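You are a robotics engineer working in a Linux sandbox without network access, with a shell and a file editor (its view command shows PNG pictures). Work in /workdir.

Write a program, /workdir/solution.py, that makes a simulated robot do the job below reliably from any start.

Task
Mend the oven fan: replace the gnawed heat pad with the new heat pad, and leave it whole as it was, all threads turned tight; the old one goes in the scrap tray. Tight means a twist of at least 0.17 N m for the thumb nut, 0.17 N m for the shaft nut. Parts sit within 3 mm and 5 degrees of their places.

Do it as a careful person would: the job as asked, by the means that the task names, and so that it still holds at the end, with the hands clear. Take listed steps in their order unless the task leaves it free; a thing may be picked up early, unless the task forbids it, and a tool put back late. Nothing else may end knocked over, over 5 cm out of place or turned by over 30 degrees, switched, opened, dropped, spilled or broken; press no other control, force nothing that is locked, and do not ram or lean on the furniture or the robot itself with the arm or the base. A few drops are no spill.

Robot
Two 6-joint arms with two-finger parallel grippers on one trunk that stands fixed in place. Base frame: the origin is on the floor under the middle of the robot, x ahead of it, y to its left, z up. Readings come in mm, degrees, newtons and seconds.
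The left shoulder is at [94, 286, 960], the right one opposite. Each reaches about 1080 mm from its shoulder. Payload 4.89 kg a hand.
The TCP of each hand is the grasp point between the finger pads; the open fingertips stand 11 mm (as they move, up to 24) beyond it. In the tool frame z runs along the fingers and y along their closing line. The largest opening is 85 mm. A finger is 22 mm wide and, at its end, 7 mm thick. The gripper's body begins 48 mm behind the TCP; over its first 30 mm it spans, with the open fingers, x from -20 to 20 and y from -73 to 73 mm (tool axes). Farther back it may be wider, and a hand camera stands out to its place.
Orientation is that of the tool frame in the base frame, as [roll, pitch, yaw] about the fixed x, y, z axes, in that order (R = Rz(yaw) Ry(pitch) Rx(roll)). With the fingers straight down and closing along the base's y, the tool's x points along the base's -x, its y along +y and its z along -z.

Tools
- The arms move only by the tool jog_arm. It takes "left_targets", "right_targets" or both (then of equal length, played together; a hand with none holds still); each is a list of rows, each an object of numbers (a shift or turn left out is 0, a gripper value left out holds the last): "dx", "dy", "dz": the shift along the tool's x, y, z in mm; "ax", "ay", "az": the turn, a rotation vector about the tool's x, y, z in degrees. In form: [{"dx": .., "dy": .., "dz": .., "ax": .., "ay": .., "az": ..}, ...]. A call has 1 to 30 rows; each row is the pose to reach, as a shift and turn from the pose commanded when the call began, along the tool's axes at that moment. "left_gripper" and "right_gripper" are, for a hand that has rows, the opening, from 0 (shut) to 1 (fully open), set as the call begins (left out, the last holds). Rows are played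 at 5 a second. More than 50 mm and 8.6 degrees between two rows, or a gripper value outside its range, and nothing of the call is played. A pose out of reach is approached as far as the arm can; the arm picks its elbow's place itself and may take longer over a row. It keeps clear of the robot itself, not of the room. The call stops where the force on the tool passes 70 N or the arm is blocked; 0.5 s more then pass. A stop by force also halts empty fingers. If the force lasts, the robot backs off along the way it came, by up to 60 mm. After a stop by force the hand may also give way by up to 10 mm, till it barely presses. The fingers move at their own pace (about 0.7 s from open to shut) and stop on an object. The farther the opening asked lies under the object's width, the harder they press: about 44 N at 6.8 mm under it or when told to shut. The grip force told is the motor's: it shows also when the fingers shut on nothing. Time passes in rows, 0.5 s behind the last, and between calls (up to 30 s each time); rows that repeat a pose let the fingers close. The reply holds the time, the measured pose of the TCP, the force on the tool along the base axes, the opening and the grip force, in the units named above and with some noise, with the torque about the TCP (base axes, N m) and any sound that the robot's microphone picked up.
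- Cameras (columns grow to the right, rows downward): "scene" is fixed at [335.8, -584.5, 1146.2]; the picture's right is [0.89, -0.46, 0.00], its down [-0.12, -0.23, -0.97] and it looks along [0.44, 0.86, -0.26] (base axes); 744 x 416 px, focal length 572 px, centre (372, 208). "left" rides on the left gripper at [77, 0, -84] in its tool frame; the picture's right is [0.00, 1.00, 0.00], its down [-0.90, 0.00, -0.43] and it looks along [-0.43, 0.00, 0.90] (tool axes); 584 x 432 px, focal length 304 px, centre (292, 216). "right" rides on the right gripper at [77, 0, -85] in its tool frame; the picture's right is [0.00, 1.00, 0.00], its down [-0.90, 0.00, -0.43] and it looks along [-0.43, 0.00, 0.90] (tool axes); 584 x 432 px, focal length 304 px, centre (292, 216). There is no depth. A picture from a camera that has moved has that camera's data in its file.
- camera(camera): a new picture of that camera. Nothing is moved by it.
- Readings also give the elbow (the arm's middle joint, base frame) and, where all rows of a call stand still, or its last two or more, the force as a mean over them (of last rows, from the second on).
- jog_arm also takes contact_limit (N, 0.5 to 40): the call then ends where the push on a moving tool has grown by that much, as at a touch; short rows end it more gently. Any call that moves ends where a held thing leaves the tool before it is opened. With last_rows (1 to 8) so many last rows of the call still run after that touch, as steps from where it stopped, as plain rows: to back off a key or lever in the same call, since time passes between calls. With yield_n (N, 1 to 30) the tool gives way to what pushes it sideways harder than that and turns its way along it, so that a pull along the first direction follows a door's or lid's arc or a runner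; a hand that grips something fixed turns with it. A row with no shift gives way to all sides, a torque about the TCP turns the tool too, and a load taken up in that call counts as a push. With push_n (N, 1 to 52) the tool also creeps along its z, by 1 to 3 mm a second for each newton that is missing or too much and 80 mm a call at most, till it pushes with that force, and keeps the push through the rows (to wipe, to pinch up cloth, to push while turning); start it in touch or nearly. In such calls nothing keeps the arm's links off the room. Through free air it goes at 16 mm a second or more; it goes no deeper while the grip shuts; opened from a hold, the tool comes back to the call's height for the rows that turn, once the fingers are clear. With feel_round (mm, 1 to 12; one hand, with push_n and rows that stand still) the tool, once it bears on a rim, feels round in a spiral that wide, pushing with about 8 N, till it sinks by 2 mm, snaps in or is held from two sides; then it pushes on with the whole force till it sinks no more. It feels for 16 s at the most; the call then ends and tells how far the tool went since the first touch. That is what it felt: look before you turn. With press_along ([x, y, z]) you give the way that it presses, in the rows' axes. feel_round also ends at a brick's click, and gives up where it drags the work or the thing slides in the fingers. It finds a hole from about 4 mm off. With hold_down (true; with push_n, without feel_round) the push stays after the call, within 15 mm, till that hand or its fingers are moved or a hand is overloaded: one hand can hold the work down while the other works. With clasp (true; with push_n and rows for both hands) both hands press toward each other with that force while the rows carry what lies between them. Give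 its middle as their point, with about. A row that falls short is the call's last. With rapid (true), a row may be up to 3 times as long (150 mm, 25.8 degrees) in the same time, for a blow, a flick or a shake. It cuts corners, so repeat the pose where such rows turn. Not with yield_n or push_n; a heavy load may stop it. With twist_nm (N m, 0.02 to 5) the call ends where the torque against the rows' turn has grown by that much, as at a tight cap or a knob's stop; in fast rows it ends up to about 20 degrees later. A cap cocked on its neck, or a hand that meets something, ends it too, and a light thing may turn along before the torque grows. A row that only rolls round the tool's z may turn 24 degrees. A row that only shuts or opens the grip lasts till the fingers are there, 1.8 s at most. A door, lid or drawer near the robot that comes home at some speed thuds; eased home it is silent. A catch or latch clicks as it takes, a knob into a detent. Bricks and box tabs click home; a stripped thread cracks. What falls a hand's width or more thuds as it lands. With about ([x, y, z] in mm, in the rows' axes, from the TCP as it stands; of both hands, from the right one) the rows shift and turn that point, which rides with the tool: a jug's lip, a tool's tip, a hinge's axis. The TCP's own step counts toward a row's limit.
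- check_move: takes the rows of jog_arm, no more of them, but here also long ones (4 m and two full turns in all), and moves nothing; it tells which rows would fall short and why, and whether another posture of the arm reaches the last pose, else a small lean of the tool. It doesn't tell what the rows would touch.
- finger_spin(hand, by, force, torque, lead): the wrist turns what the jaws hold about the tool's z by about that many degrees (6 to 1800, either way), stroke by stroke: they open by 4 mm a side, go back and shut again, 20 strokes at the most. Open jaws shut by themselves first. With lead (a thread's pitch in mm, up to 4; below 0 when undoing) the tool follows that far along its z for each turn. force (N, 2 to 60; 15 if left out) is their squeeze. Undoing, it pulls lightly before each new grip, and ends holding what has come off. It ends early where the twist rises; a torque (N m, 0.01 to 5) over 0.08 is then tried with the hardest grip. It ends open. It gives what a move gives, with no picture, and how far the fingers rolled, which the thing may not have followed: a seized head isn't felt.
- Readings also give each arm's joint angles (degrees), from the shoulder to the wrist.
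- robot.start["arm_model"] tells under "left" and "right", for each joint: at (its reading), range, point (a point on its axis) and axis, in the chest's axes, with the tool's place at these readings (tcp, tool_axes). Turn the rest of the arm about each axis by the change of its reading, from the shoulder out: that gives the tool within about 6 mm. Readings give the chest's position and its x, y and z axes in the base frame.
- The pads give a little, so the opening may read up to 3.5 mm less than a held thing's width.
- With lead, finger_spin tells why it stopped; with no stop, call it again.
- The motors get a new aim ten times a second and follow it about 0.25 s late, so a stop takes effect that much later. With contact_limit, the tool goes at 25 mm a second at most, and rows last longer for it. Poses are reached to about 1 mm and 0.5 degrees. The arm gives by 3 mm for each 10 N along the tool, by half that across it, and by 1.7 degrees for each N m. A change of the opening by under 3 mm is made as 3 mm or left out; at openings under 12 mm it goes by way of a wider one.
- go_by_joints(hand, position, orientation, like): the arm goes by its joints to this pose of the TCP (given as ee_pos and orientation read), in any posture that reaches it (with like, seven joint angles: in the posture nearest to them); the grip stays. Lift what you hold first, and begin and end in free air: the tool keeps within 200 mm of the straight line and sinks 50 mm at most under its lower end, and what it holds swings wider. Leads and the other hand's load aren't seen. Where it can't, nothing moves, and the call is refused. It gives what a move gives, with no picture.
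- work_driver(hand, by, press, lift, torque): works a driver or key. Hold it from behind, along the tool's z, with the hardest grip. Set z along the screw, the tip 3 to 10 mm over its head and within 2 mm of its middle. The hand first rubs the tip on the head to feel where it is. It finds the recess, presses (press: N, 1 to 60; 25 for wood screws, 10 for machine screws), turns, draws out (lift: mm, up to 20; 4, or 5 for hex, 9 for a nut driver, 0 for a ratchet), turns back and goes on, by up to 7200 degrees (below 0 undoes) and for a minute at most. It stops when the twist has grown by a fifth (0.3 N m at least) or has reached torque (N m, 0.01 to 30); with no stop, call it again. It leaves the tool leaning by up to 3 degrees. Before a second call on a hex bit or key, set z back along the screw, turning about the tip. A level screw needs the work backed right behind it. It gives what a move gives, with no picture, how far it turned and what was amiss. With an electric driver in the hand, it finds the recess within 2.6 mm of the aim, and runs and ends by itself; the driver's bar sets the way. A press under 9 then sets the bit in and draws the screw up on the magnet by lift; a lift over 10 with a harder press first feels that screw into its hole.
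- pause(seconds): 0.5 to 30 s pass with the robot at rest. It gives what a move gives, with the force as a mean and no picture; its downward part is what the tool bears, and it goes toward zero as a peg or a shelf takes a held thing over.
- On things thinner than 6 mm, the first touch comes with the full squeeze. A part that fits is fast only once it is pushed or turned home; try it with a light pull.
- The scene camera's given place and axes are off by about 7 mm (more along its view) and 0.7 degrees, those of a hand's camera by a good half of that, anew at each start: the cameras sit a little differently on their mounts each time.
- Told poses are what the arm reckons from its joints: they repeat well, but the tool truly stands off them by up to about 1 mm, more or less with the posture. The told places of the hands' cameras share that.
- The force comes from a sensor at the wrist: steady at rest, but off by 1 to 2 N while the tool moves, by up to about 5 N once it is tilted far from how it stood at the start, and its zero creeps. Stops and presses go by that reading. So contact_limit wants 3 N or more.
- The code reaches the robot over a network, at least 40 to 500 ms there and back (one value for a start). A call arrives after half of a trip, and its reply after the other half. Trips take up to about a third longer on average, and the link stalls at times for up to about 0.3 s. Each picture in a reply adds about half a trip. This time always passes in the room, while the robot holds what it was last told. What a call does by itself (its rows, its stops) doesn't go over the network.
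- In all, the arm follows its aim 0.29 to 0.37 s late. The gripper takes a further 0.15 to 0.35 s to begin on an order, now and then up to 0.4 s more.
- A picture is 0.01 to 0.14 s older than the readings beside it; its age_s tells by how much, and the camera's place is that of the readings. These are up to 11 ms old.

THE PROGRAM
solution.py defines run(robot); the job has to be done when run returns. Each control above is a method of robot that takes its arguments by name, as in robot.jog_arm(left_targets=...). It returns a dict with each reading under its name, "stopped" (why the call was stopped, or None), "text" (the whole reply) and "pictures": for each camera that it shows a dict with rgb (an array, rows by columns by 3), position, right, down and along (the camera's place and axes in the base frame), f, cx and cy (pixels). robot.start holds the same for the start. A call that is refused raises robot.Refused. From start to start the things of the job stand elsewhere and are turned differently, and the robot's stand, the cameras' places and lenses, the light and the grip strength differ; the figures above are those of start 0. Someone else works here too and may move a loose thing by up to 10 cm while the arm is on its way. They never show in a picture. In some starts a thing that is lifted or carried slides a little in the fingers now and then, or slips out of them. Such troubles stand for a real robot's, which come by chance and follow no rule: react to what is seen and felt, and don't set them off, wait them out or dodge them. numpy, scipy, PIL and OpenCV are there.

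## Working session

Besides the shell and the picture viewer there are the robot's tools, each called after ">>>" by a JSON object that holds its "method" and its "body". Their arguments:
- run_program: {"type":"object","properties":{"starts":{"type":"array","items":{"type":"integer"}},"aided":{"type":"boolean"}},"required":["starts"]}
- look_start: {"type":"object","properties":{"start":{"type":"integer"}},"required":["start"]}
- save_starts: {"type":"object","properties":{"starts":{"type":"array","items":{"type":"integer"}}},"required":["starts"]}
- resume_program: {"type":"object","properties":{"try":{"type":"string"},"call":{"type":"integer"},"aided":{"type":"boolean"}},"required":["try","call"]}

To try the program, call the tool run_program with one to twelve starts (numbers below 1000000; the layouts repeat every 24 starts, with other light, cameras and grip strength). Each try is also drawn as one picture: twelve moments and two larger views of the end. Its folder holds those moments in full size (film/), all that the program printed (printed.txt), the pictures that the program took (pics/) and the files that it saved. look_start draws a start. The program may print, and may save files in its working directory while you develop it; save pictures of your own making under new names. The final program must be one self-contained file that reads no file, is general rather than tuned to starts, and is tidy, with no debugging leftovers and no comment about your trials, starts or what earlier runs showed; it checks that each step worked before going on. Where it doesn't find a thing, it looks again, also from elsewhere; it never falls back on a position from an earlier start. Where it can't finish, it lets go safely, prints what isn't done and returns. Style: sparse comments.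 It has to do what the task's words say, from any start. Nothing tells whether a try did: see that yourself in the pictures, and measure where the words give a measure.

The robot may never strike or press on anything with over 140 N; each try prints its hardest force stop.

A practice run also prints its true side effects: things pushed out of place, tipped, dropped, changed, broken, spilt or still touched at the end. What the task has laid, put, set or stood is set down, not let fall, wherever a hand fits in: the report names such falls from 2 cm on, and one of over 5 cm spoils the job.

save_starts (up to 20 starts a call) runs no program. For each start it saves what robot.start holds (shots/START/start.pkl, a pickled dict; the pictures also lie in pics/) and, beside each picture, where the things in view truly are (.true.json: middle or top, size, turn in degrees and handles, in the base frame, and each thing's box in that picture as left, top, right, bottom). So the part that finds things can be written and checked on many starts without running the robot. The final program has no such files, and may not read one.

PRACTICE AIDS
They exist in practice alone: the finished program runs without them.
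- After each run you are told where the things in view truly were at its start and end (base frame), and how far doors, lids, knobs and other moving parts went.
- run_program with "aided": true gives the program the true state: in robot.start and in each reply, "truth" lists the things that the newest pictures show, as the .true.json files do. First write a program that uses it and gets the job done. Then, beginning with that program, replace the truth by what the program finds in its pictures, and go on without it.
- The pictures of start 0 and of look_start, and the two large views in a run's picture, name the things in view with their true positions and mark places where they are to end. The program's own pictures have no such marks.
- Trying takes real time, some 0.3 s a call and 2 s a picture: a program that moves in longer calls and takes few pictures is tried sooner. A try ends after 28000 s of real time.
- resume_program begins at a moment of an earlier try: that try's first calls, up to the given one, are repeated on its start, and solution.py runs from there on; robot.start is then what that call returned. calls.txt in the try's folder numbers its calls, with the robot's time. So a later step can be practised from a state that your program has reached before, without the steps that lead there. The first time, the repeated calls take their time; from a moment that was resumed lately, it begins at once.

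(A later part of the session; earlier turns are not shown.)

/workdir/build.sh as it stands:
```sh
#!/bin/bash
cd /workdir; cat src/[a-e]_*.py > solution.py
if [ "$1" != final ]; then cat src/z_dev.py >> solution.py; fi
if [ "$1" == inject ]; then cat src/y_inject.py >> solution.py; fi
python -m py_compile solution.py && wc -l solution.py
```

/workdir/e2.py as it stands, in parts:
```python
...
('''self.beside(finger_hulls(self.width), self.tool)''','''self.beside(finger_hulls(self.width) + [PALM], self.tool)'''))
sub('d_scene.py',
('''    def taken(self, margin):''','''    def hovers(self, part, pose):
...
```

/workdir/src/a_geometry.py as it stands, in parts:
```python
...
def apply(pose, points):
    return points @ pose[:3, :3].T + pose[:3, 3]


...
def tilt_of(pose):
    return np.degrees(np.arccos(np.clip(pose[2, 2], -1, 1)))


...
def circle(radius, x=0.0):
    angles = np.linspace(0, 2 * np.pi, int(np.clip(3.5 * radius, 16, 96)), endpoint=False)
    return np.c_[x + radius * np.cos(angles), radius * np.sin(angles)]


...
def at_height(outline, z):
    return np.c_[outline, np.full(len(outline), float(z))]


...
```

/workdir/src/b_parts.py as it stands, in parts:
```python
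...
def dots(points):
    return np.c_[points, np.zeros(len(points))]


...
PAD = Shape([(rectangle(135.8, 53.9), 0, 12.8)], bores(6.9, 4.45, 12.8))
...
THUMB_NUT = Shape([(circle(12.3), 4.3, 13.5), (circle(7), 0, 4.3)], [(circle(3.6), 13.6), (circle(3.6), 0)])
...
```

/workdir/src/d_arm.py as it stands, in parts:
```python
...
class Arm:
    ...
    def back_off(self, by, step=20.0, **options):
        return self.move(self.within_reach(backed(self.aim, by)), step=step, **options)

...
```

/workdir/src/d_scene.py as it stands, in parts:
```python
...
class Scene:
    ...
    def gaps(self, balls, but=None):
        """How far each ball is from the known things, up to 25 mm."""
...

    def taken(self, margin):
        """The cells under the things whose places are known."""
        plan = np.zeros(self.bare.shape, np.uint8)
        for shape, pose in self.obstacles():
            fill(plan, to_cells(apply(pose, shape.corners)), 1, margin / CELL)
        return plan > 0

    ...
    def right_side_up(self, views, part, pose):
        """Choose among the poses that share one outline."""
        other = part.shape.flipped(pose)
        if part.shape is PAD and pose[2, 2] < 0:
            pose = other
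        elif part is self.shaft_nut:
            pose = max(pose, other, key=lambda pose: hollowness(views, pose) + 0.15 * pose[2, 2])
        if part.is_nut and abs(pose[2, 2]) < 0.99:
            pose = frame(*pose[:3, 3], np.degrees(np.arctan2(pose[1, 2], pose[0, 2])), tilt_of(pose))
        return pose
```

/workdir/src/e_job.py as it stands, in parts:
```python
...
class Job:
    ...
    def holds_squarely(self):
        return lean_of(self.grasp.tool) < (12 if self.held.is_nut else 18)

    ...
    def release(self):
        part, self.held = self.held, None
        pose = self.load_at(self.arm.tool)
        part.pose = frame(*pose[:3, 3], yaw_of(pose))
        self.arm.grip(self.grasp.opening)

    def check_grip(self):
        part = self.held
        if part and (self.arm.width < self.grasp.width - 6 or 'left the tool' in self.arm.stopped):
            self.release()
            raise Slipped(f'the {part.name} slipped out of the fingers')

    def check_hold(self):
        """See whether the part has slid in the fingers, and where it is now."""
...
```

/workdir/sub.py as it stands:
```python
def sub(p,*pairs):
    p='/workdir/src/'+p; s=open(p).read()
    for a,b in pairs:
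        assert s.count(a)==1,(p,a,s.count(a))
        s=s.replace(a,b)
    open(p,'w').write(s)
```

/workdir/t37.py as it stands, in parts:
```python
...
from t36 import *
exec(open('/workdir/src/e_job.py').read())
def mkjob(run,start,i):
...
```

```bash
cd /workdir && sed -n 46,69p runs/065_start10/log.txt | cut -c1-250; cat src/c_vision.py; grep -h "identify.*thumb" runs/0[3-6]*/log.txt | grep "T\[[^]]*\] y[-0-9.]* t1[678][0-9] \|t1[678][0-9]\.[0-9]> [01]" | cut -c1-260 | grep -v "868.0, 349\|868.0, 350" | head -60
```

```text
  329.1 #136        INJECT thumb nut <872.7 345.9 860.1 y154.4 t0.0>
  332.6 #138        release
  334.1 #139      set_down RAISED Slipped('the thumb nut slipped out of the fingers')
  334.1 #139    park RAISED Slipped('the thumb nut slipped out of the fingers')
  334.1 #139  remove RAISED Slipped('the thumb nut slipped out of the fingers')
  334.1 #139  search thumb nut+52
  354.2 #146    identify (view26 view27 view28) thumb nut+52 <887.4 334.0 882.5 y154.4 t0.0> -> True <895.3 328.4 831.2 y117.6 t48.0> 0.84 alt 0.75/t131 T[891.0, 334.0, 839.0] y-35.0 t136 z[823.0, 855.0] T[868.0, 245.0, 833.0] y-90.0 t0 z[826.0, 840.
  376.5 #154    identify (view29 view30 view31 view32) thumb nut+52 <895.3 328.4 831.2 y117.6 t48.0> -> True <896.2 327.7 831.5 y118.3 t52.4> 0.84 alt 0.75/t136 T[891.0, 334.0, 839.0] y-35.0 t136 z[823.0, 855.0] T[868.0, 245.0, 833.0] y-90.0 t0 z[826
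  376.5 #154  remove thumb nut+52
  376.5 #154    pick thumb nut+52 None
  376.5 #154      choose_grasp thumb nut+52 None () -> <-13.5 -0.0 25.5 y180.0 t135.0> w24/39 
  393.1 #156      locate view33 thumb nut+52 -> True <895.5 327.7 831.5 y118.3 t52.4> 1.05 T[891.0, 334.0, 839.0] y-35.0 t136 z[823.0, 855.0] T[868.0, 245.0, 833.0] y-90.0 t0 z[826.0, 840.0]
  396.9 #158      locate view34 thumb nut+52 -> True <896.0 326.9 831.5 y118.3 t52.4> 1.01 T[891.0, 334.0, 839.0] y-35.0 t136 z[823.0, 855.0] T[868.0, 245.0, 833.0] y-90.0 t0 z[826.0, 840.0]
  400.2 #160      locate view35 thumb nut+52 -> True <896.2 326.5 831.5 y118.3 t52.4> 1.07 T[891.0, 334.0, 839.0] y-35.0 t136 z[823.0, 855.0] T[868.0, 245.0, 833.0] y-90.0 t0 z[826.0, 840.0]
  402.3 #162      take thumb nut+52 <896.4 326.7 831.5 y118.3 t52.4> 24 -> None [  9.58   0.44 -27.95 -68.82   0.39 166.29] w23.2 T[891.0, 335.0, 839.0] y-32.0 t136 z[823.0, 855.0] T[868.0, 245.0, 833.0] y-90.0 t0 z[826.0, 840.0]
  404.5 #163    park thumb nut+52
  404.5 #163      choose_spot thumb nut+52 () -> <898.5 574.9 740.8 y58.3 t0.0> 
  404.5 #163      set_down <898.5 574.9 740.8 y58.3 t0.0>
  404.5 #163        carry 116 high 27 rows, swing -67 -142
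  404.5 #163        carry 116 high 27 rows, swing -67 -142
  412.7 #165        check_hold -> False [  9.58   0.44 -27.95 -68.82   0.39 166.29] <898.8 574.2 778.1 y58.3 t0.2> T[898.0, 574.0, 790.0] y-99.0 t172 z[781.0, 800.0] T[868.0, 245.0, 833.0] y-90.0 t0 z[826.0, 840.0]
  417.5 #167        release
  420.4 #170        locate view38 thumb nut+52 -> True <898.3 574.9 740.8 y58.3 t0.0> 1.01 T[898.0, 575.0, 747.0] y-95.0 t180 z[740.0, 754.0] T[868.0, 245.0, 833.0] y-90.0 t0 z[826.0, 840.0]
  420.4 #170  remove thumb nut-52

# Vision

CELL = 2.5
PLAN_CORNER, PLAN_SIZE = np.array([350.0, -800.0]), (380, 640)


def to_cells(points):
    return (np.asarray(points)[..., :2] - PLAN_CORNER) / CELL


def read(image, pixels):
    return cv2.remap(image, pixels.astype(np.float32), None, cv2.INTER_LINEAR)


def on_plan(plan, points):
    return read(plan, to_cells(points)[None])[0]


def depth_in(plan):
    """The distance to the border of the marked cells; negative outside them."""
    inside, outside = (cv2.distanceTransform(cells.astype(np.uint8), cv2.DIST_L2, 5) for cells in (plan, ~plan))
    return (inside - outside) * CELL


def tidied(plan, speck, hole):
    plan = cv2.morphologyEx(plan.astype(np.uint8), cv2.MORPH_OPEN, np.ones((speck, speck)))
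    return cv2.morphologyEx(plan, cv2.MORPH_CLOSE, np.ones((hole, hole))) > 0


def fill(image, points, value, border):
    outline = cv2.convexHull(points.round().astype(np.int32))
    cv2.fillConvexPoly(image, outline, value)
    cv2.polylines(image, [outline], True, value, max(1, round(2 * border)))


def polygon(outline, margin=0.0):
    """A square kernel that holds the outline, grown by a margin."""
    half = int((np.hypot(*outline.T).max() + 14) / CELL)
    kernel = np.zeros((2 * half + 1, 2 * half + 1), np.uint8)
    cv2.fillConvexPoly(kernel, np.round(outline / CELL + half).astype(np.int32), 1)
    return (cv2.distanceTransform(1 - kernel, cv2.DIST_L2, 3) * CELL <= margin).astype(np.float32)


def mean_over(plan, kernel):
    return cv2.filter2D(plan, -1, kernel / kernel.sum(), borderType=cv2.BORDER_CONSTANT)


def peaks(score, least, count=4):
    """The best places on a plan, as (cell, position)."""
    rows, columns = np.nonzero((score >= cv2.dilate(score, np.ones((13, 13)))) & (score > least))
    best = np.argsort(-score[rows, columns])[:count]
    return [((r, c), PLAN_CORNER + CELL * np.array([c, r])) for r, c in zip(rows[best], columns[best])]


class View:
    """A picture from a hand camera. The mount corrects the camera's told pose."""

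    def __init__(self, picture, tool, width, mount):
        self.told = np.eye(4)
        self.told[:3] = np.array([picture[key] for key in ('right', 'down', 'along', 'position')]).T
        self.focal = picture['f']
        self.centre = np.array([picture['cx'], picture['cy']]) - 0.5
        self.tool, self.width = tool, width
        self.image = cv2.GaussianBlur(picture['rgb'].astype(np.float32), (0, 0), 0.7)
        self.screens, self.masks = [], {}
        self.set_mount(mount)

    def set_mount(self, mount):
        self.camera = self.told @ mount
        self.clear = self.beside(finger_hulls(self.width) + [PALM], self.tool)

    def beside(self, hulls, pose):
        mask = np.ones(self.image.shape[:2], np.float32)
        for hull in hulls:
            fill(mask, self.project(apply(pose, hull)), 0, 2)
        return mask

    def cover(self, shape, pose):
        self.clear *= self.beside(shape.hulls, pose)

    def project(self, points):
        local = apply(inverse(self.camera), points)
        return local[..., :2] / np.maximum(local[..., 2:], 5.0) * self.focal + self.centre

    def shows(self, points):
        """Which points lie in the picture, behind neither the fingers nor a screen."""
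        shown = read(self.clear, self.project(points)[None])[0] > 0.99
        for shape, pose in self.screens:
            local = inverse(pose)
            shown &= ~shape.hides(apply(local, points), apply(local, self.camera[:3, 3]))
        return shown

    @cached_property
    def faint(self):
        """The slope of an edge that counts half, given this picture's contrast and sharpness."""
        slopes = np.sqrt(np.square(np.gradient(self.image, axis=(0, 1))).sum(0).mean(2))
        return np.clip(0.16 * np.percentile(slopes, 99), 2.8, 5.5)

    @cached_property
    def tones(self):
        logs = np.log(cv2.GaussianBlur(self.image, (0, 0), 1.0) + 4)
        tones = np.dstack([logs[..., 1] - logs[..., 0], logs[..., 1] - logs[..., 2], logs.mean(2)])
        lit = tones[self.image[..., 1] > min(45, np.median(self.image[..., 1]))]
        greenest = lit[lit[:, 0] > np.percentile(lit[:, 0], 92) - 0.04]
        return tones - np.median(greenest, 0)

    def coloured(self, colour, any_light=False):
        if (colour, any_light) not in self.masks:
            low, high = np.array(COLOURS[colour]) + any_light * np.array([(0, 0, -0.45), (0, 0.04, 0)])
            mask = ((self.tones > low) & (self.tones < high)).all(2).astype(np.float32)
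            if any_light and colour in METALS:
                glare = (self.tones[..., 2] > 0.2) & (self.tones[..., 0] < -0.03) | (self.image[..., 1] > 240)
                mask = np.maximum(mask, glare * cv2.dilate(mask, np.ones((15, 15))))
            self.masks[colour, any_light] = mask
        return self.masks[colour, any_light]

    def doubtful(self, part):
        """What may or may not be the part's metal: pure white on brass, and dark green on steel, which mirrors."""
        if part.colour == 'brass':
            return np.float32(self.image.min(2) > 235)
        return self.coloured('bench') * (self.tones[..., 2] < -0.28) * (part.colour in METALS)

    def cells_to_pixels(self, z):
        lens = np.array([[self.focal, 0, self.centre[0]], [0, self.focal, self.centre[1]], [0, 0, 1]])
        cells = np.array([[CELL, 0, PLAN_CORNER[0]], [0, CELL, PLAN_CORNER[1]], [0, 0, z], [0, 0, 1]])
        return lens @ inverse(self.camera)[:3] @ cells

    def plan(self, image, z):
        """An image laid out on the level plane at height z; zero where that isn't seen."""
        return cv2.warpPerspective(image * self.clear, self.cells_to_pixels(z), PLAN_SIZE,
                                   flags=cv2.INTER_LINEAR | cv2.WARP_INVERSE_MAP)

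    def spot(self, part, floor):
        """Likely poses of a part that stands alone at the height of the floor."""
        outline, low, high = part.shape.prisms[0]
        own = self.coloured(part.colour)
        ground = np.maximum(self.coloured('bench'), self.coloured('red'))
        inside, around = (self.plan(image, floor + (low + 2 * high) / 3) for image in (2 * own - 1, ground - 2 * own))
        yaws = np.arange(0, 180, 6) if part.is_slab else [0]
        scores = []
        for yaw in yaws:
            lying = outline @ frame(yaw=yaw)[:2, :2].T
            scores.append(2 * mean_over(inside, polygon(lying))
                          + mean_over(around, polygon(lying, 13) - polygon(lying, 5)))
        scores = np.array(scores)
        return [frame(*at, floor, yaws[scores[:, row, column].argmax()])
                for (row, column), at in peaks(scores.max(0), 1.1)]

    def evidence(self, part, inland, floor):
        """How much each pixel speaks for the part. Its colour counts less on known things and off the bench."""
        unscreened = np.prod([self.beside(shape.hulls, pose) for shape, pose in self.screens], axis=0)
        on_bench = cv2.warpPerspective(np.float32(inland > -20), self.cells_to_pixels(floor), self.clear.shape[::-1])
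        bench = self.coloured('bench')
        own = cv2.morphologyEx(self.coloured(part.colour, True) * (1 - bench), cv2.MORPH_CLOSE, np.ones((5, 5)))
        score = own * (0.25 + unscreened * (0.9 * on_bench - 0.15)) - (1 - own) * (0.5 * unscreened + bench)
        return cv2.GaussianBlur(score * self.clear * (1 - self.doubtful(part)), (0, 0), 1.2)

    def match_colour(self, part, pose):
        """Per visible point in the part: whether the picture has the part's colour there."""
        points = apply(pose, np.vstack([part.shape.rim * scale for scale in (0.85, 0.65, 0.45)]) + part.shape.middle)
        own = np.maximum(self.coloured(part.colour, True), self.doubtful(part) / 2)
        return read(own, self.project(points)[None])[0][self.shows(points)]

    def match_edges(self, shape, pose, blur):
        """Per visible edge point: its offset to a picture edge, a weight, and the offset's derivatives."""
        points, tangents = shape.edges(apply(inverse(pose), self.camera[:3, 3]))
        pixels = self.project(apply(pose, points))
        along = self.project(apply(pose, points + tangents)) - pixels
        points = apply(pose, points)
        keep = self.shows(points) & (norm(along, axis=1) > 0.1) & (abs(pixels - self.centre) < self.centre - 4).all(1)
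        if not keep.any():
            return np.zeros(0), np.zeros(0), np.zeros((0, 12))
        points, pixels, along = points[keep], pixels[keep], along[keep]
        along /= norm(along, axis=1)[:, None]
        across = np.c_[-along[:, 1], along[:, 0]]
        reach = np.ceil(2.5 * blur + 2)
        steps = np.arange(-reach, reach + 0.1, 0.5)
        lines = pixels[:, None] + steps[None, :, None] * across[:, None]
        profile = sum(read(self.image, lines + k * along[:, None]) for k in (-1, 0, 1)) / 3
        slope = np.sqrt(((profile[:, 2:] - profile[:, :-2]) ** 2).mean(2))
        slope *= read(self.clear, lines[:, 1:-1]) > 0.99
        before, here, after = slope[:, :-2], slope[:, 1:-1], slope[:, 2:]
        offsets = steps[2:-2] + 0.25 * (before - after) / np.minimum(before - 2 * here + after, -1e-6)
        strength = np.where((here >= before) & (here > after), here ** 2 / (here ** 2 + self.faint ** 2), 0)
        weights = strength * np.exp(-0.5 * (offsets / blur) ** 2)
        best = np.arange(len(points)), weights.argmax(1)
        local = apply(inverse(self.camera), points)
        push = np.c_[across, -(across * local[:, :2]).sum(1) / local[:, 2]] * self.focal / local[:, 2:]
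        level = frame(*pose[:3, 3], yaw_of(pose))
        own = push @ self.camera[:3, :3].T @ level[:3, :3]
        rates = np.c_[own, np.radians(np.cross(apply(inverse(level), points), own)),
                      -push, -np.radians(np.cross(local, push))]
        return np.clip(offsets[best], -reach, reach), weights[best], rates


def fit(views, shape, pose, slack=FLAT, reach=6.0, calibrate=False):
    """Move the shape onto the pictures' edges, as far as the slack allows.

    Returns its pose, the share of its edges that were found, and the cameras' mount.
    """
    slack = np.r_[slack, np.array([3, 3, 3, 0.4, 0.4, 0.4]) * calibrate]
    free = slack > 0
    mount = inverse(views[0].told) @ views[0].camera
    moved = np.r_[np.zeros(6), step_between(np.eye(4), mount)]
    for blur in np.r_[np.geomspace(reach, 0.8, 9), 0.8, 0.8]:
        matches = [view.match_edges(shape, pose, blur) for view in views]
        offsets, weights, rates = (np.concatenate(column) for column in zip(*matches))
        rates, stiffness = rates[:, free], (blur / slack[free]) ** 2
        step = np.zeros(12)
        step[free] = np.linalg.solve(rates.T * weights @ rates + np.diag(stiffness),
                                     rates.T @ (weights * offsets) - stiffness * moved[free])
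        moved += step
        level = frame(*pose[:3, 3], yaw_of(pose))
        pose = level @ twist(step[:6]) @ inverse(level) @ pose
        if calibrate:
            mount = mount @ twist(step[6:])
            for view in views:
                view.set_mount(mount)
    return pose, weights.sum() / max(len(weights), 40), mount


def colour_share(views, part, pose):
    matches = np.concatenate([view.match_colour(part, pose) for view in views])
    return matches.sum() / max(len(matches), 20)


def doubt(views, part, pose):
    """What speaks against a pose: that it is upside down, or that only one view shows it."""
    witnesses = sum(len(view.match_colour(part, pose)) > 40 for view in views)
    return 0.06 * (tilt_of(pose) > 120) + 0.1 * (witnesses < 2)


def best_of(views, shape, poses, blur=2.0):
    def support(pose):
        weights = np.concatenate([view.match_edges(shape, pose, blur)[1] for view in views])
        return weights.sum() / max(len(weights), 40)
    return max(poses, key=support)


def best_turn(views, shape, pose, period):
    return best_of(views, shape, [pose @ frame(yaw=yaw) for yaw in np.arange(-period / 2, period / 2, 3)])


def spot_rotor(view):
    """The pose of the impeller under its black nut, at whatever height, and how well it fits."""
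    light, black = view.coloured('light'), view.coloured('black')
    disc, nut = polygon(circle(60)), polygon(circle(9))
    guesses = []
    for z in range(700, 1001, 20):
        nuts = view.plan(black, z + 30)
        score = mean_over(view.plan(light, z), disc) * mean_over(nuts, nut) * (1 - mean_over(nuts, disc))
        score *= 0.25 + mean_over(view.plan(1 - light, z), polygon(circle(66), 12) - polygon(circle(66)))
        guesses += [(score[cell], frame(*at, z)) for cell, at in peaks(score, 0.08, 2)]
    found = []
    for _, pose in sorted(guesses, key=lambda guess: -guess[0])[:10]:
        pose = fit([view], ROTOR, pose, (30, 30, 30, 0, 0, 0), 8)[0]
        found.append(fit([view], ROTOR, best_turn([view], ROTOR, pose, 45), LEVEL, 4)[:2])
    return max(found, key=lambda result: result[1], default=(None, 0))


def hunt(views, part, centre, scene):
    """Poses near the centre, in any attitude, that cover much of the part's colour in all views."""
    images, random = [view.evidence(part, scene.inland, scene.bench) for view in views], np.random.default_rng(0)
    body = np.vstack([0.93 * part.shape.rim, 0.55 * part.shape.rim[::2]])
    faces = 1 / np.ptp(body, axis=0)
    block = np.moveaxis(np.mgrid[-200:201:5, -200:201:5, 5:150:5], 0, -1) + (*centre[:2, 3], scene.bench)
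    grid = block.reshape(-1, block.shape[2], 3)
    solid = scene.gaps(dots(grid.reshape(-1, 3)), part).reshape(block.shape[:3]) < -2

    def rating(middles, turns):
        points = middles[:, None] + body @ turns.transpose(0, 2, 1)
        score = -np.maximum(0, scene.bench - points[..., 2].min(1)) / 10
        score -= np.maximum(0, 20 - read(scene.inland, to_cells(points)).mean(1)) / 40
        score -= 2 * map_coordinates(solid, (points - grid[0, 0]).T / 5, order=0).mean(0)
        for view, image in zip(views, images):
            rays = middles - view.camera[:3, 3]
            area = abs(rays[:, None] @ turns)[:, 0] @ faces / norm(rays, axis=1) / norm(faces)
            score += area * read(image, view.project(points)).mean(1) / len(views)
        return score

    votes = np.mean([read(image, view.project(grid)) for view, image in zip(views, images)], axis=0)
    odds = np.maximum(votes * (read(scene.inland, to_cells(grid)) > 5), 0.01).ravel().astype(float) ** 5
    middles = random.choice(grid.reshape(-1, 3), 800, p=odds / odds.sum())
    turns = Rotation.from_quat(random.normal(size=(800, 4))).as_matrix()
    scores = rating(middles, turns)
    for spread in np.geomspace(25, 1.5, 140):
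        steps = random.normal(0, spread, (len(scores), 6)) * (random.random((len(scores), 6)) < 0.5)
        moves = middles + 0.5 * steps[:, :3], Rotation.from_rotvec(steps[:, 3:], degrees=True).as_matrix() @ turns
        tried = rating(*moves)
        better = tried > scores
        middles[better], turns[better], scores[better] = moves[0][better], moves[1][better], tried[better]
        keep = np.argsort(-scores)[:int(0.99 * len(scores))]
        middles, turns, scores = middles[keep], turns[keep], scores[keep]
    poses = [np.vstack([np.c_[turn, middle - turn @ part.shape.middle], [0, 0, 0, 1]])
             for middle, turn in zip(middles, turns)]
    return distinct(poses, part.shape, 7, 2 if part.is_nut else 6)


def distinct(poses, shape, margin, most=99):
    """The first poses whose outlines lie that far apart."""
    kept = []
    for pose in poses:
        outline = apply(pose, shape.rim + shape.middle)
        if all(norm(outline[:, None] - other, axis=2).min(1).mean() > margin for _, other in kept):
            kept.append((pose, outline))
    return [pose for pose, _ in kept[:most]]


def hollowness(views, pose):
    """How much darker than its surround the middle of a nut's underside looks."""
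    contrasts = [0.0]
    for view in views:
        eye = apply(inverse(pose), view.camera[:3, 3])
        rings = [apply(pose, at_height(circle(radius), 0.5)) for radius in (1.5, 7.5)]
        if eye[2] < -0.25 * norm(eye) and view.shows(np.vstack(rings)).all():
            middle, surround = (np.median(read(view.image, view.project(ring)[None])) for ring in rings)
            contrasts.append(1 - (middle + 1) / (surround + 1))
    return max(contrasts)
 1131.8 #480    identify (view116 view117 view118) thumb nut+52 <964.5 -194.0 781.8 y141.5 t0.0> -> True <1002.4 -198.5 753.0 y29.4 t180.0> 1.01 alt 0.88/t0 T[1002.0, -197.0, 747.0] y-178.0 t180 z[740.0, 754.0] T[858.0, -158.0, 833.0] y-103.0 t0 z[826.0, 840.0
 1150.5 #488    identify (view119 view120 view121 view122) thumb nut+52 <1002.4 -198.5 753.0 y29.4 t180.0> -> True <1002.4 -198.3 753.0 y3.8 t180.0> 0.96 T[1002.0, -197.0, 747.0] y-178.0 t180 z[740.0, 754.0] T[858.0, -158.0, 833.0] y-103.0 t0 z[826.0, 840.0]
  438.2 #193    identify (view29 view30 view31) thumb nut-52 <774.0 89.5 778.8 y120.4 t0.0> -> True <796.0 57.9 753.7 y-21.5 t180.0> 1.01 alt 0.86/t0 
  455.0 #201    identify (view32 view33 view34 view35) thumb nut-52 <796.0 57.9 753.7 y-21.5 t180.0> -> True <795.9 57.9 753.7 y12.7 t180.0> 1.00 alt 0.72/t0 
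  800.4 #315    identify (view77 view78 view79) thumb nut-52 <866.8 213.9 852.0 y57.9 t0.0> -> True <870.7 131.2 752.8 y9.5 t180.0> 0.99 alt 0.88/t0 T[929.0, 384.0, 747.0] y132.0 t0 z[740.0, 754.0] T[871.0, 132.0, 747.0] y-39.0 t180 z[740.0, 754.0]
  821.1 #323    identify (view80 view81 view82 view83) thumb nut-52 <870.7 131.2 752.8 y9.5 t180.0> -> True <870.8 131.1 752.8 y26.2 t180.0> 1.02 T[871.0, 132.0, 747.0] y-39.0 t180 z[740.0, 754.0]
  863.1 #336        identify (view87 view88 view89) thumb nut-52 <870.1 131.1 752.8 y26.2 t180.0> -> True <802.2 198.5 752.8 y0.6 t180.0> 0.96 alt 0.86/t0 
  883.5 #344        identify (view90 view91 view92 view93) thumb nut-52 <802.2 198.5 752.8 y0.6 t180.0> -> True <802.1 198.2 752.8 y-8.9 t180.0> 1.04 
  952.5 #370        identify (view102 view103 view104) thumb nut-52 <806.7 197.0 752.8 y-8.9 t180.0> -> True <815.5 196.6 752.8 y-17.2 t180.0> 1.02 alt 0.90/t0 
  973.1 #378        identify (view105 view106 view107 view108) thumb nut-52 <815.5 196.6 752.8 y-17.2 t180.0> -> True <815.4 196.3 752.8 y-7.3 t180.0> 1.01 alt 0.79/t0 
 1185.0 #484    identify (view147 view148 view149) thumb nut-52 <768.3 170.8 840.2 y139.1 t0.0> -> True <794.5 139.8 753.3 y-12.2 t180.0> 1.05 alt 0.88/t0 T[788.0, 404.0, 747.0] y168.0 t0 z[740.0, 754.0] T[795.0, 139.0, 747.0] y-112.0 t180 z[740.0, 754.0]
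 1205.8 #492    identify (view150 view151 view152 view153) thumb nut-52 <794.5 139.8 753.3 y-12.2 t180.0> -> True <794.5 139.5 753.3 y-15.7 t180.0> 1.06 alt 0.75/t0 T[795.0, 139.0, 747.0] y-112.0 t180 z[740.0, 754.0]
 1585.7 #635    identify (view188 view189 view190) thumb nut+52 <807.0 334.2 847.9 y150.3 t0.0> -> True <834.9 358.6 753.3 y9.3 t180.0> 1.04 alt 0.88/t0 T[836.0, 358.0, 747.0] y1.0 t180 z[740.0, 754.0] T[818.0, 195.0, 833.0] y72.0 t0 z[826.0, 840.0]
 1607.0 #643    identify (view191 view192 view193 view194) thumb nut+52 <834.9 358.6 753.3 y9.3 t180.0> -> True <834.9 358.6 753.3 y-15.3 t180.0> 1.03 T[836.0, 358.0, 747.0] y1.0 t180 z[740.0, 754.0] T[818.0, 195.0, 833.0] y72.0 t0 z[826.0, 840.0]
 1025.4 #412          identify (view96 view97 view98) thumb nut+52 <824.0 468.6 751.0 y-32.1 t89.3> -> True <838.1 462.5 753.6 y-27.2 t180.0> 0.96 alt 0.86/t30 T[837.0, 463.0, 747.0] y-98.0 t180 z[740.0, 754.0] T[818.0, 295.0, 833.0] y148.0 t0 z[826.0, 840.0]
 1049.1 #420          identify (view99 view100 view101 view102) thumb nut+52 <838.1 462.5 753.6 y-27.2 t180.0> -> True <837.9 462.7 753.6 y-13.6 t180.0> 0.94 alt 0.70/t0 T[837.0, 463.0, 747.0] y-98.0 t180 z[740.0, 754.0] T[818.0, 295.0, 833.0] y148.0 t0 z[826.
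 1101.9 #433        identify (view106 view107 view108) thumb nut+52 <837.9 462.7 753.6 y-13.6 t180.0> -> True <901.6 438.5 753.6 y14.1 t180.0> 0.98 alt 0.88/t0 
 1125.6 #441        identify (view109 view110 view111 view112) thumb nut+52 <901.6 438.5 753.6 y14.1 t180.0> -> True <901.7 438.8 753.6 y1.1 t180.0> 0.97 
 1181.4 #455        identify (view116 view117 view118) thumb nut+52 <901.3 439.1 753.6 y1.1 t180.0> -> True <901.7 438.8 753.6 y37.3 t180.0> 0.98 alt 0.85/t0 
 1204.7 #463        identify (view119 view120 view121 view122) thumb nut+52 <901.7 438.8 753.6 y37.3 t180.0> -> True <901.5 438.7 753.6 y25.1 t180.0> 0.96 
 1269.8 #475          identify (view123 view124 view125) thumb nut+52 <901.5 438.7 753.6 y25.1 t180.0> -> True <906.1 469.4 753.6 y4.9 t180.0> 0.94 alt 0.83/t0 T[905.0, 469.0, 747.0] y-86.0 t180 z[740.0, 754.0] T[818.0, 295.0, 833.0] y148.0 t0 z[826.0, 840.0]
 1292.3 #483          identify (view126 view127 view128 view129) thumb nut+52 <906.1 469.4 753.6 y4.9 t180.0> -> True <905.9 469.4 753.6 y-4.8 t180.0> 0.96 T[905.0, 469.0, 747.0] y-86.0 t180 z[740.0, 754.0] T[818.0, 295.0, 833.0] y148.0 t0 z[826.0, 840.0]
  944.3 #422    identify (view100 view101 view102) thumb nut+52 <857.3 432.8 846.2 y101.8 t0.0> -> True <901.6 426.6 753.3 y29.7 t180.0> 1.07 alt 0.95/t0 
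  966.9 #430    identify (view103 view104 view105 view106) thumb nut+52 <901.6 426.6 753.3 y29.7 t180.0> -> True <901.6 426.6 753.3 y32.9 t180.0> 1.02 alt 0.68/t0 
  445.5 #193    identify (view29 view30 view31) thumb nut-52 <851.1 181.3 825.6 y129.2 t0.0> -> True <861.3 135.7 753.3 y38.5 t180.0> 1.05 alt 0.87/t0 T[928.0, 168.0, 747.0] y117.0 t0 z[740.0, 754.0] T[861.0, 136.0, 747.0] y-166.0 t180 z[740.0, 754.0]
  465.1 #201    identify (view32 view33 view34 view35) thumb nut-52 <861.3 135.7 753.3 y38.5 t180.0> -> True <861.2 135.6 753.3 y48.7 t180.0> 1.03 alt 0.75/t0 T[928.0, 168.0, 747.0] y117.0 t0 z[740.0, 754.0] T[861.0, 136.0, 747.0] y-166.0 t180 z[740.0, 754.0]
  885.0 #342    identify (view88 view89 view90) thumb nut-52 <813.2 184.7 852.7 y119.3 t0.0> -> True <771.4 51.0 753.8 y-6.8 t180.0> 0.98 alt 0.79/t0 
  908.3 #350    identify (view91 view92 view93 view94) thumb nut-52 <771.4 51.0 753.8 y-6.8 t180.0> -> True <770.8 51.1 753.8 y-4.2 t180.0> 1.04 alt 0.70/t0 
```

```bash
cd /workdir && sed -n '/^class Shape/,$p' src/a_geometry.py | head -130
```

```text
class Shape:
    """Convex prisms (outline, low, high), the main one first, and flat marks (outline, height) such as holes."""

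    def __init__(self, prisms, marks=()):
        self.prisms, self.marks = list(prisms), list(marks)
        self.planes, self.hulls, lines = [], [], []
        for outline, low, high in self.prisms:
            runs = np.roll(outline, -1, 0) - outline
            normals = np.c_[runs[:, 1], -runs[:, 0]] / norm(runs, axis=1)[:, None]
            walls = np.c_[at_height(normals, 0), -(normals * outline).sum(1)]
            self.planes.append(np.vstack([walls, [0, 0, 1, -high], [0, 0, -1, low]]))
            self.hulls.append(np.vstack([at_height(outline, low), at_height(outline, high)]))
            lines += sides(outline, low) + sides(outline, high)
            if len(outline) == 4:
                lines += zip(at_height(outline, low), at_height(outline, high))
        self.samples = sample(lines + [side for mark in self.marks for side in sides(*mark)])
        self.corners = np.vstack(self.hulls)
        outline, low, high = self.prisms[0]
        self.middle = (low + high) / 2 * UP
        rim = sample(sides(outline, low) + sides(outline, high))[:, :3]
        self.rim = rim[np.linspace(0, len(rim), 48, endpoint=False).astype(int)] - self.middle

    def under(self, other, x=0.0, z=0.0):
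        """This shape with another one standing on it."""
        return Shape(self.prisms + [(o + [x, 0], a + z, b + z) for o, a, b in other.prisms],
                     self.marks + [(o + [x, 0], a + z) for o, a in other.marks])

    def hides(self, points, eye):
        hidden = np.zeros(len(points), bool)
        for planes in self.planes:
            height = points @ planes[:, :3].T + planes[:, 3] + 0.25
            rate = (eye - points) @ planes[:, :3].T + 1e-9
            enter = np.where(rate < 0, -height / rate, 0).max(1)
            leave = np.where(rate > 0, -height / rate, 1).min(1)
            hidden |= enter < leave
        return hidden

    def edges(self, eye):
        """Points and tangents of the edges that show from the eye."""
        flanks = []
        for (outline, low, high), planes in zip(self.prisms, self.planes):
            if len(outline) > 4:
                facing = planes[:-2, :3] @ eye + planes[:-2, 3] > 0
                rim = outline[facing != np.roll(facing, 1)]
                flanks += zip(at_height(rim, low), at_height(rim, high))
        samples = np.vstack([self.samples, sample(flanks)])
        samples = samples[~self.hides(samples[:, :3], eye)]
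        return samples[:, :3], samples[:, 3:]

    def distance(self, points):
        return np.min([(points @ p[:, :3].T + p[:, 3]).max(1) for p in self.planes], axis=0)

    def lowest(self, pose):
        return apply(pose, self.corners)[:, 2].min()

    def standing(self, pose, floor):
        return raised(pose, floor - self.lowest(pose))

    def flipped(self, pose):
        return pose @ frame(*2 * self.middle, pitch=180)

    def settled(self, pose, floor):
        """The pose laid on the floor with the nearest of its sides."""
        axis = abs(pose[2, :3]).argmax()
        turn = turn_between(pose[:3, axis] * np.sign(pose[2, axis]), UP)
        return self.standing(turned(pose, turn, apply(pose, self.middle)), floor)
```

```bash
cd /workdir && python - <<'E'
from sub import sub
sub('d_scene.py',
 ("        if part.shape is PAD and pose[2, 2] < 0:\n","        if part.shape is PAD and pose[2, 2] < 0 or part.shape is THUMB_NUT and self.buries_collar(part, pose):\n"),
 ("""    def taken(self, margin):
""","""    def buries_collar(self, nut, pose):
        return np.median(self.gaps(dots(apply(pose, at_height(circle(7), 2.5))), nut)) < 0.5

    def taken(self, margin):
"""))
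sub('e_job.py',
 ("""        self.release()
        part.pose[2, 3] = pose[2, 3]
        arm.back_off(60)
        if tilt_of(pose) > 8 or not""","""        doubtful = tilt_of(pose) > 8 or not self.holds_squarely()
        self.release()
        part.pose[2, 3] = pose[2, 3]
        arm.back_off(60)
        if doubtful or not"""))
E
./build.sh && python mkresume.py 065_start10 113 3 11 14 2>&1 | tail -3; sed -n 449,453p runs/065_start10/calls.txt; grep -n "steps = \[" -A10 src/e_job.py | head -14
```

```text
1934 solution.py
449 1107.1 s jog_arm
450 1109.0 s jog_arm
451 1110.4 s jog_arm
452 1116.2 s jog_arm
453 1120.1 s jog_arm
692:        steps = [('find the fan, the new pad and the tray', self.survey)]
693-        for part in stack[::-1]:
694-            steps.append((f'take off the {part.name}', partial(self.persist, self.remove, part)))
695-            if part is scene.impeller:
696-                steps.append(('measure the studs', self.measure_studs))
697-        steps.append(('put the gnawed pad in the tray', partial(self.persist, self.scrap, scene.old_pad)))
698-        for part in [scene.new_pad] + stack:
699-            steps.append((f'fit the {part.name}', partial(self.persist, self.refit, part)))
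700-        return steps
701-
702-    def withdraw(self):
```

>>> {"method": "resume_program", "body": {"try": "065_start10", "call": 451, "aided": true}}

```text
start 10: the program ran to its end; ended at 1680 s after 219 calls; force stops 0; side effects: none; picture: runs/066_start10/film.png
truly, at the start (base frame, mm): new heat pad middle [930.0, 418.0, 746.0], turned -80.0 degrees; clamp plate middle [868.0, 297.0, 831.0], turned -90.0 degrees; fan impeller middle [868.0, 297.0, 859.0], turned -90.0 degrees; thumb nut middle [868.0, 349.0, 833.0], turned -90.0 degrees; thumb nut middle [868.0, 245.0, 833.0], turned -90.0 degrees; shaft nut middle [868.0, 297.0, 877.0], turned -90.0 degrees; gnawed heat pad middle [868.0, 297.0, 816.0], turned -90.0 degrees; scrap tray top [814.0, 84.0, 744.0], turned -152.0 degrees
truly, at the end (base frame, mm): new heat pad middle [868.0, 297.0, 816.0], turned -90.0 degrees; clamp plate middle [868.0, 297.0, 831.0], turned 90.0 degrees; fan impeller middle [868.0, 297.0, 859.0], turned -90.0 degrees; thumb nut middle [868.0, 245.0, 833.0], turned 164.0 degrees; shaft nut middle [868.0, 297.0, 877.0], turned 119.0 degrees; gnawed heat pad middle [811.0, 87.0, 750.0], turned -152.0 degrees; scrap tray top [814.0, 84.0, 744.0], turned -152.0 degrees; scrap tray middle [814.0, 84.0, 752.0], turned -152.0 degrees
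The thumb nut is tight at 0.29 N m.
The shaft nut is tight at 0.32 N m.
The heat pad is replaced and the fan is whole again.
```

```bash
cd /workdir && cut -c1-230 runs/066_start10/log.txt | head -120
```

```text
    0.0 #1    search thumb nut+52
 1130.6 #8      identify (view1 view2 view3) thumb nut+52 <866.0 351.0 826.7 y45.2 t0.0> -> True <869.2 350.6 839.9 y9.6 t179.4> 0.96 alt 0.72/t146 T[868.0, 350.0, 833.0] y-113.0 t180 z[826.0, 840.0] T[868.0, 245.0, 833.0] y164.0 
 1159.8 #16     identify (view4 view5 view6 view7) thumb nut+52 <869.2 350.6 839.9 y9.6 t179.4> -> True <869.0 350.5 839.9 y24.9 t179.4> 0.92 T[868.0, 350.0, 833.0] y-113.0 t180 z[826.0, 840.0] T[868.0, 245.0, 833.0] y164.0 t0 z[8
 1159.8 #16   refit thumb nut+52
 1159.8 #16     pick thumb nut+52 <868.5 349.9 826.8 y90.0 t0.0>
 1159.8 #16       choose_grasp thumb nut+52 <868.5 349.9 826.8 y90.0 t0.0> () -> <4.1 4.1 -13.9 y45.0 t15.0> w24/39 
 1195.1 #18       locate view8 thumb nut+52 -> True <869.1 350.4 839.9 y24.9 t179.4> 1.02 T[868.0, 350.0, 833.0] y-113.0 t180 z[826.0, 840.0] T[868.0, 245.0, 833.0] y164.0 t0 z[826.0, 840.0]
 1198.9 #20       locate view9 thumb nut+52 -> True <869.2 350.3 839.9 y24.9 t179.4> 0.94 T[868.0, 350.0, 833.0] y-113.0 t180 z[826.0, 840.0] T[868.0, 245.0, 833.0] y164.0 t0 z[826.0, 840.0]
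 1202.2 #22       locate view10 thumb nut+52 -> True <869.7 350.2 839.9 y24.9 t179.4> 0.96 T[868.0, 350.0, 833.0] y-113.0 t180 z[826.0, 840.0] T[868.0, 245.0, 833.0] y164.0 t0 z[826.0, 840.0]
 1204.3 #24       take thumb nut+52 <869.9 350.2 839.9 y24.9 t179.4> 24 -> None [   2.13    1.01  -15.29   63.49 -153.31   -8.53] w24.7 T[868.0, 350.0, 833.0] y-113.0 t180 z[826.0, 840.0] T[868.0, 245.0, 833.0] y164.0 t0 z[826.0, 
 1206.0 #25   park thumb nut+52
 1206.0 #25     choose_spot thumb nut+52 () -> <733.5 229.9 754.1 y104.6 t94.3> 
 1206.0 #25     set_down <733.5 229.9 754.1 y104.6 t94.3>
 1206.0 #25       carry 112 high 40 rows, swing -26 72
 1220.4 #28       check_hold -> False [   2.13    1.01  -15.29   63.49 -153.31   -8.53] <733.7 230.5 791.7 y104.9 t94.6> T[736.0, 224.0, 792.0] y11.0 t95 z[778.0, 805.0] T[868.0, 245.0, 833.0] y164.0 t0 z[826.0, 840.0]
 1224.8 #30       release
 1227.9 #32       search thumb nut+52
 1248.3 #39         identify (view13 view14 view15) thumb nut+52 <733.9 230.1 754.1 y105.5 t0.0> -> True <731.8 232.8 750.9 y-79.9 t89.1> 0.92 alt 0.81/t90 T[732.0, 225.0, 752.0] y10.0 t90 z[735.0, 768.0] T[868.0, 245.0, 833.0] y1
 1271.4 #47         identify (view16 view17 view18 view19) thumb nut+52 <731.8 232.8 750.9 y-79.9 t89.1> -> True <731.5 232.7 751.3 y-79.9 t89.2> 0.91 alt 0.81/t90 T[732.0, 225.0, 752.0] y10.0 t90 z[735.0, 768.0] T[868.0, 245.0, 8
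 1271.4 #47   refit thumb nut+52
 1271.4 #47     pick thumb nut+52 <868.5 349.9 826.8 y90.0 t0.0>
 1271.4 #47       choose_grasp thumb nut+52 <868.5 349.9 826.8 y90.0 t0.0> () -> <-16.0 0.0 24.0 y0.0 t135.0> w24/39 
 1286.4 #49       locate view20 thumb nut+52 -> True <731.5 232.4 751.3 y-79.9 t89.2> 1.07 T[732.0, 225.0, 752.0] y10.0 t90 z[735.0, 768.0] T[868.0, 245.0, 833.0] y164.0 t0 z[826.0, 840.0]
 1290.1 #51       locate view21 thumb nut+52 -> True <731.4 232.3 751.3 y-79.9 t89.2> 1.00 T[732.0, 225.0, 752.0] y10.0 t90 z[735.0, 768.0] T[868.0, 245.0, 833.0] y164.0 t0 z[826.0, 840.0]
 1293.4 #53       locate view22 thumb nut+52 -> True <731.2 232.3 751.3 y-79.9 t89.2> 0.90 T[732.0, 225.0, 752.0] y10.0 t90 z[735.0, 768.0] T[868.0, 245.0, 833.0] y164.0 t0 z[826.0, 840.0]
 1295.3 #55       take thumb nut+52 <731.6 232.4 751.3 y-79.9 t89.2> 24 -> None [ -5.64   0.56 -28.79   0.23  45.09   0.06] w23.2 T[732.0, 225.0, 752.0] y10.0 t90 z[735.0, 768.0] T[868.0, 245.0, 833.0] y164.0 t0 z[826.0, 840.0]
 1297.3 #56   park thumb nut+52
 1297.3 #56     choose_spot thumb nut+52 () -> <958.5 439.9 741.7 y-19.9 t7.5> 
 1297.3 #56     set_down <958.5 439.9 741.7 y-19.9 t7.5>
 1297.3 #56       carry 119 high 27 rows, swing -52 -30
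 1305.6 #58       check_hold -> False [ -5.64   0.56 -28.79   0.23  45.09   0.06] <958.5 439.0 780.7 y-20.1 t7.3> T[959.0, 439.0, 788.0] y92.0 t8 z[779.0, 797.0] T[868.0, 245.0, 833.0] y164.0 t0 z[826.0, 840.0]
 1310.2 #60       release
 1313.4 #62       search thumb nut+52
 1328.2 #68         identify (view25 view26 view27) thumb nut+52 <958.9 440.1 741.7 y-20.1 t0.0> -> True <958.2 440.7 740.8 y-20.1 t0.0> 1.09 alt 0.83/t38 T[957.0, 440.0, 747.0] y93.0 t0 z[740.0, 754.0] T[868.0, 245.0, 833.0] y164
 1350.5 #76         identify (view28 view29 view30 view31) thumb nut+52 <958.2 440.7 740.8 y-20.1 t0.0> -> True <958.2 440.8 740.8 y-20.1 t0.0> 1.04 alt 0.68/t179 T[957.0, 440.0, 747.0] y93.0 t0 z[740.0, 754.0] T[868.0, 245.0, 833
 1350.5 #76   refit thumb nut+52
 1350.5 #76     pick thumb nut+52 <868.5 349.9 826.8 y90.0 t0.0>
 1350.5 #76       choose_grasp thumb nut+52 <868.5 349.9 826.8 y90.0 t0.0> () -> <-0.0 0.0 27.2 y15.0 t180.0> w24/39 
 1365.6 #78       locate view32 thumb nut+52 -> True <958.1 440.9 740.8 y-20.1 t0.0> 1.12 T[957.0, 440.0, 747.0] y93.0 t0 z[740.0, 754.0] T[868.0, 245.0, 833.0] y164.0 t0 z[826.0, 840.0]
 1369.5 #80       locate view33 thumb nut+52 -> True <958.1 440.7 740.8 y-20.1 t0.0> 1.09 T[957.0, 440.0, 747.0] y93.0 t0 z[740.0, 754.0] T[868.0, 245.0, 833.0] y164.0 t0 z[826.0, 840.0]
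 1372.9 #82       locate view34 thumb nut+52 -> True <957.9 440.5 740.8 y-20.1 t0.0> 1.09 T[957.0, 440.0, 747.0] y93.0 t0 z[740.0, 754.0] T[868.0, 245.0, 833.0] y164.0 t0 z[826.0, 840.0]
 1374.9 #84       take thumb nut+52 <957.9 441.4 740.8 y-20.1 t0.0> 24 -> None [ -0.68   0.73 -26.99   0.07   0.21 -14.87] w24.7 T[957.0, 441.0, 747.0] y93.0 t1 z[740.0, 754.0] T[868.0, 245.0, 833.0] y164.0 t0 z[826.0, 840.0]
 1377.0 #85     slip_over thumb nut+52
 1377.0 #85       carry 113 high 14 rows, swing -15 -5
 1380.9 #87       check_hold -> False [ -0.68   0.73 -26.99   0.07   0.21 -14.87] <868.9 349.9 850.7 y-15.0 t0.2> T[869.0, 349.0, 857.0] y98.0 t1 z[850.0, 864.0] T[868.0, 245.0, 833.0] y164.0 t0 z[826.0, 840.0]
 1384.7 #88       release
 1386.6 #89     screw_down thumb nut+52
 1488.9 #129         >> stopped in row 6 (left hand): the torque grew by the amount asked; the commanded pose is now the measured one [868.6, 348.2, 854.2] [0.6, -1.2, -0.9] [-0.09, 0.12, 0.01] 24.3
 1492.4 #131        tighten thumb nut+52
 1501.2 #137      tighten thumb nut+52 -> 0.29 felt [ 0.43 -0.2 ]
 1502.7 #139    seat_error thumb nut+52 -> (0.07 0.79 0.00) T[868.0, 349.0, 833.0] y107.0 t0 z[826.0, 840.0] T[868.0, 245.0, 833.0] y164.0 t0 z[826.0, 840.0]
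 1502.7 #139  refit impeller
 1502.7 #139    pick impeller <868.5 297.9 850.8 y0.0 t0.0>
 1502.7 #139      choose_grasp impeller <868.5 297.9 850.8 y0.0 t0.0> () -> <0.0 0.0 30.0 y22.5 t180.0> w26/41 
 1506.7 #141      locate view38 impeller -> True <793.3 477.8 740.8 y0.0 t0.0> 1.13 T[793.0, 477.0, 749.0] y-90.0 t0 z[740.0, 758.0]
 1510.5 #143      locate view39 impeller -> True <793.6 477.9 740.8 y0.1 t0.0> 1.08 T[793.0, 477.0, 749.0] y-90.0 t0 z[740.0, 758.0]
 1514.0 #145      locate view40 impeller -> True <793.5 477.7 740.8 y0.0 t0.0> 1.05 T[793.0, 477.0, 749.0] y-90.0 t0 z[740.0, 758.0]
 1516.3 #147      take impeller <793.2 478.3 740.8 y0.0 t0.0> 26 -> None [ -0.13   0.61 -30.39   0.1    0.02 -22.46] w24.7 T[792.0, 477.0, 749.0] y-90.0 t0 z[740.0, 758.0]
 1518.6 #148    slip_over impeller
 1518.6 #148      carry 160 high 14 rows, swing 8 22
 1522.5 #150      check_hold -> False [ -0.13   0.61 -30.39   0.1    0.02 -22.46] <868.3 297.2 891.4 y0.0 t0.1> T[868.0, 296.0, 899.0] y-90.0 t0 z[890.0, 908.0]
 1527.6 #151      release
 1530.9 #154    seat_error impeller -> (0.68 0.02 0.30) T[868.0, 297.0, 859.0] y-90.0 t0 z[850.0, 868.0]
 1530.9 #154  refit shaft nut
 1530.9 #154    pick shaft nut <868.5 297.9 868.8 y90.0 t0.0>
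 1530.9 #154      choose_grasp shaft nut <868.5 297.9 868.8 y90.0 t0.0> () -> <0.0 0.0 29.2 y-15.0 t180.0> w24/39 
 1536.4 #156      locate view44 shaft nut -> True <943.1 193.5 740.3 y120.6 t0.0> 1.10 T[943.0, 192.0, 749.0] y120.0 t0 z[740.0, 759.0]
 1540.2 #158      locate view45 shaft nut -> True <943.1 193.4 740.3 y120.6 t0.0> 1.04 T[943.0, 192.0, 749.0] y120.0 t0 z[740.0, 759.0]
 1543.5 #160      locate view46 shaft nut -> True <943.0 193.7 740.3 y120.6 t0.0> 1.05 T[943.0, 192.0, 749.0] y120.0 t0 z[740.0, 759.0]
 1545.5 #162      take shaft nut <943.8 194.0 740.3 y120.6 t0.0> 24 -> None [ -0.39  -0.58 -29.69  -0.07   0.21  15.  ] w24.7 T[943.0, 193.0, 750.0] y119.0 t0 z[740.0, 759.0]
 1547.7 #163    slip_over shaft nut
 1547.7 #163      carry 161 high 18 rows, swing 112 104
 1552.4 #165      check_hold -> False [ -0.39  -0.58 -29.69  -0.07   0.21  15.  ] <868.6 298.5 892.3 y120.2 t0.1> T[868.0, 297.0, 901.0] y119.0 t0 z[892.0, 911.0]
 1556.1 #166      release
 1557.6 #167    screw_down shaft nut
 1659.6 #207         >> stopped in row 7 (left hand): the torque grew by the amount asked; the commanded pose is now the measured one [868.2, 296.6, 898.4] [-0.5, 2.1, -1.0] [-0.14, 0.06, -0.22] 24.3
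 1663.2 #209        tighten shaft nut
 1670.5 #214      tighten shaft nut -> 0.32 felt [ 0.58 -0.31]
 1672.0 #216    seat_error shaft nut -> (0.26 0.46 0.00) T[868.0, 297.0, 877.0] y119.0 t0 z[868.0, 887.0]
 1672.0 #216  withdraw
 1679.8 #219  cpu 114
```

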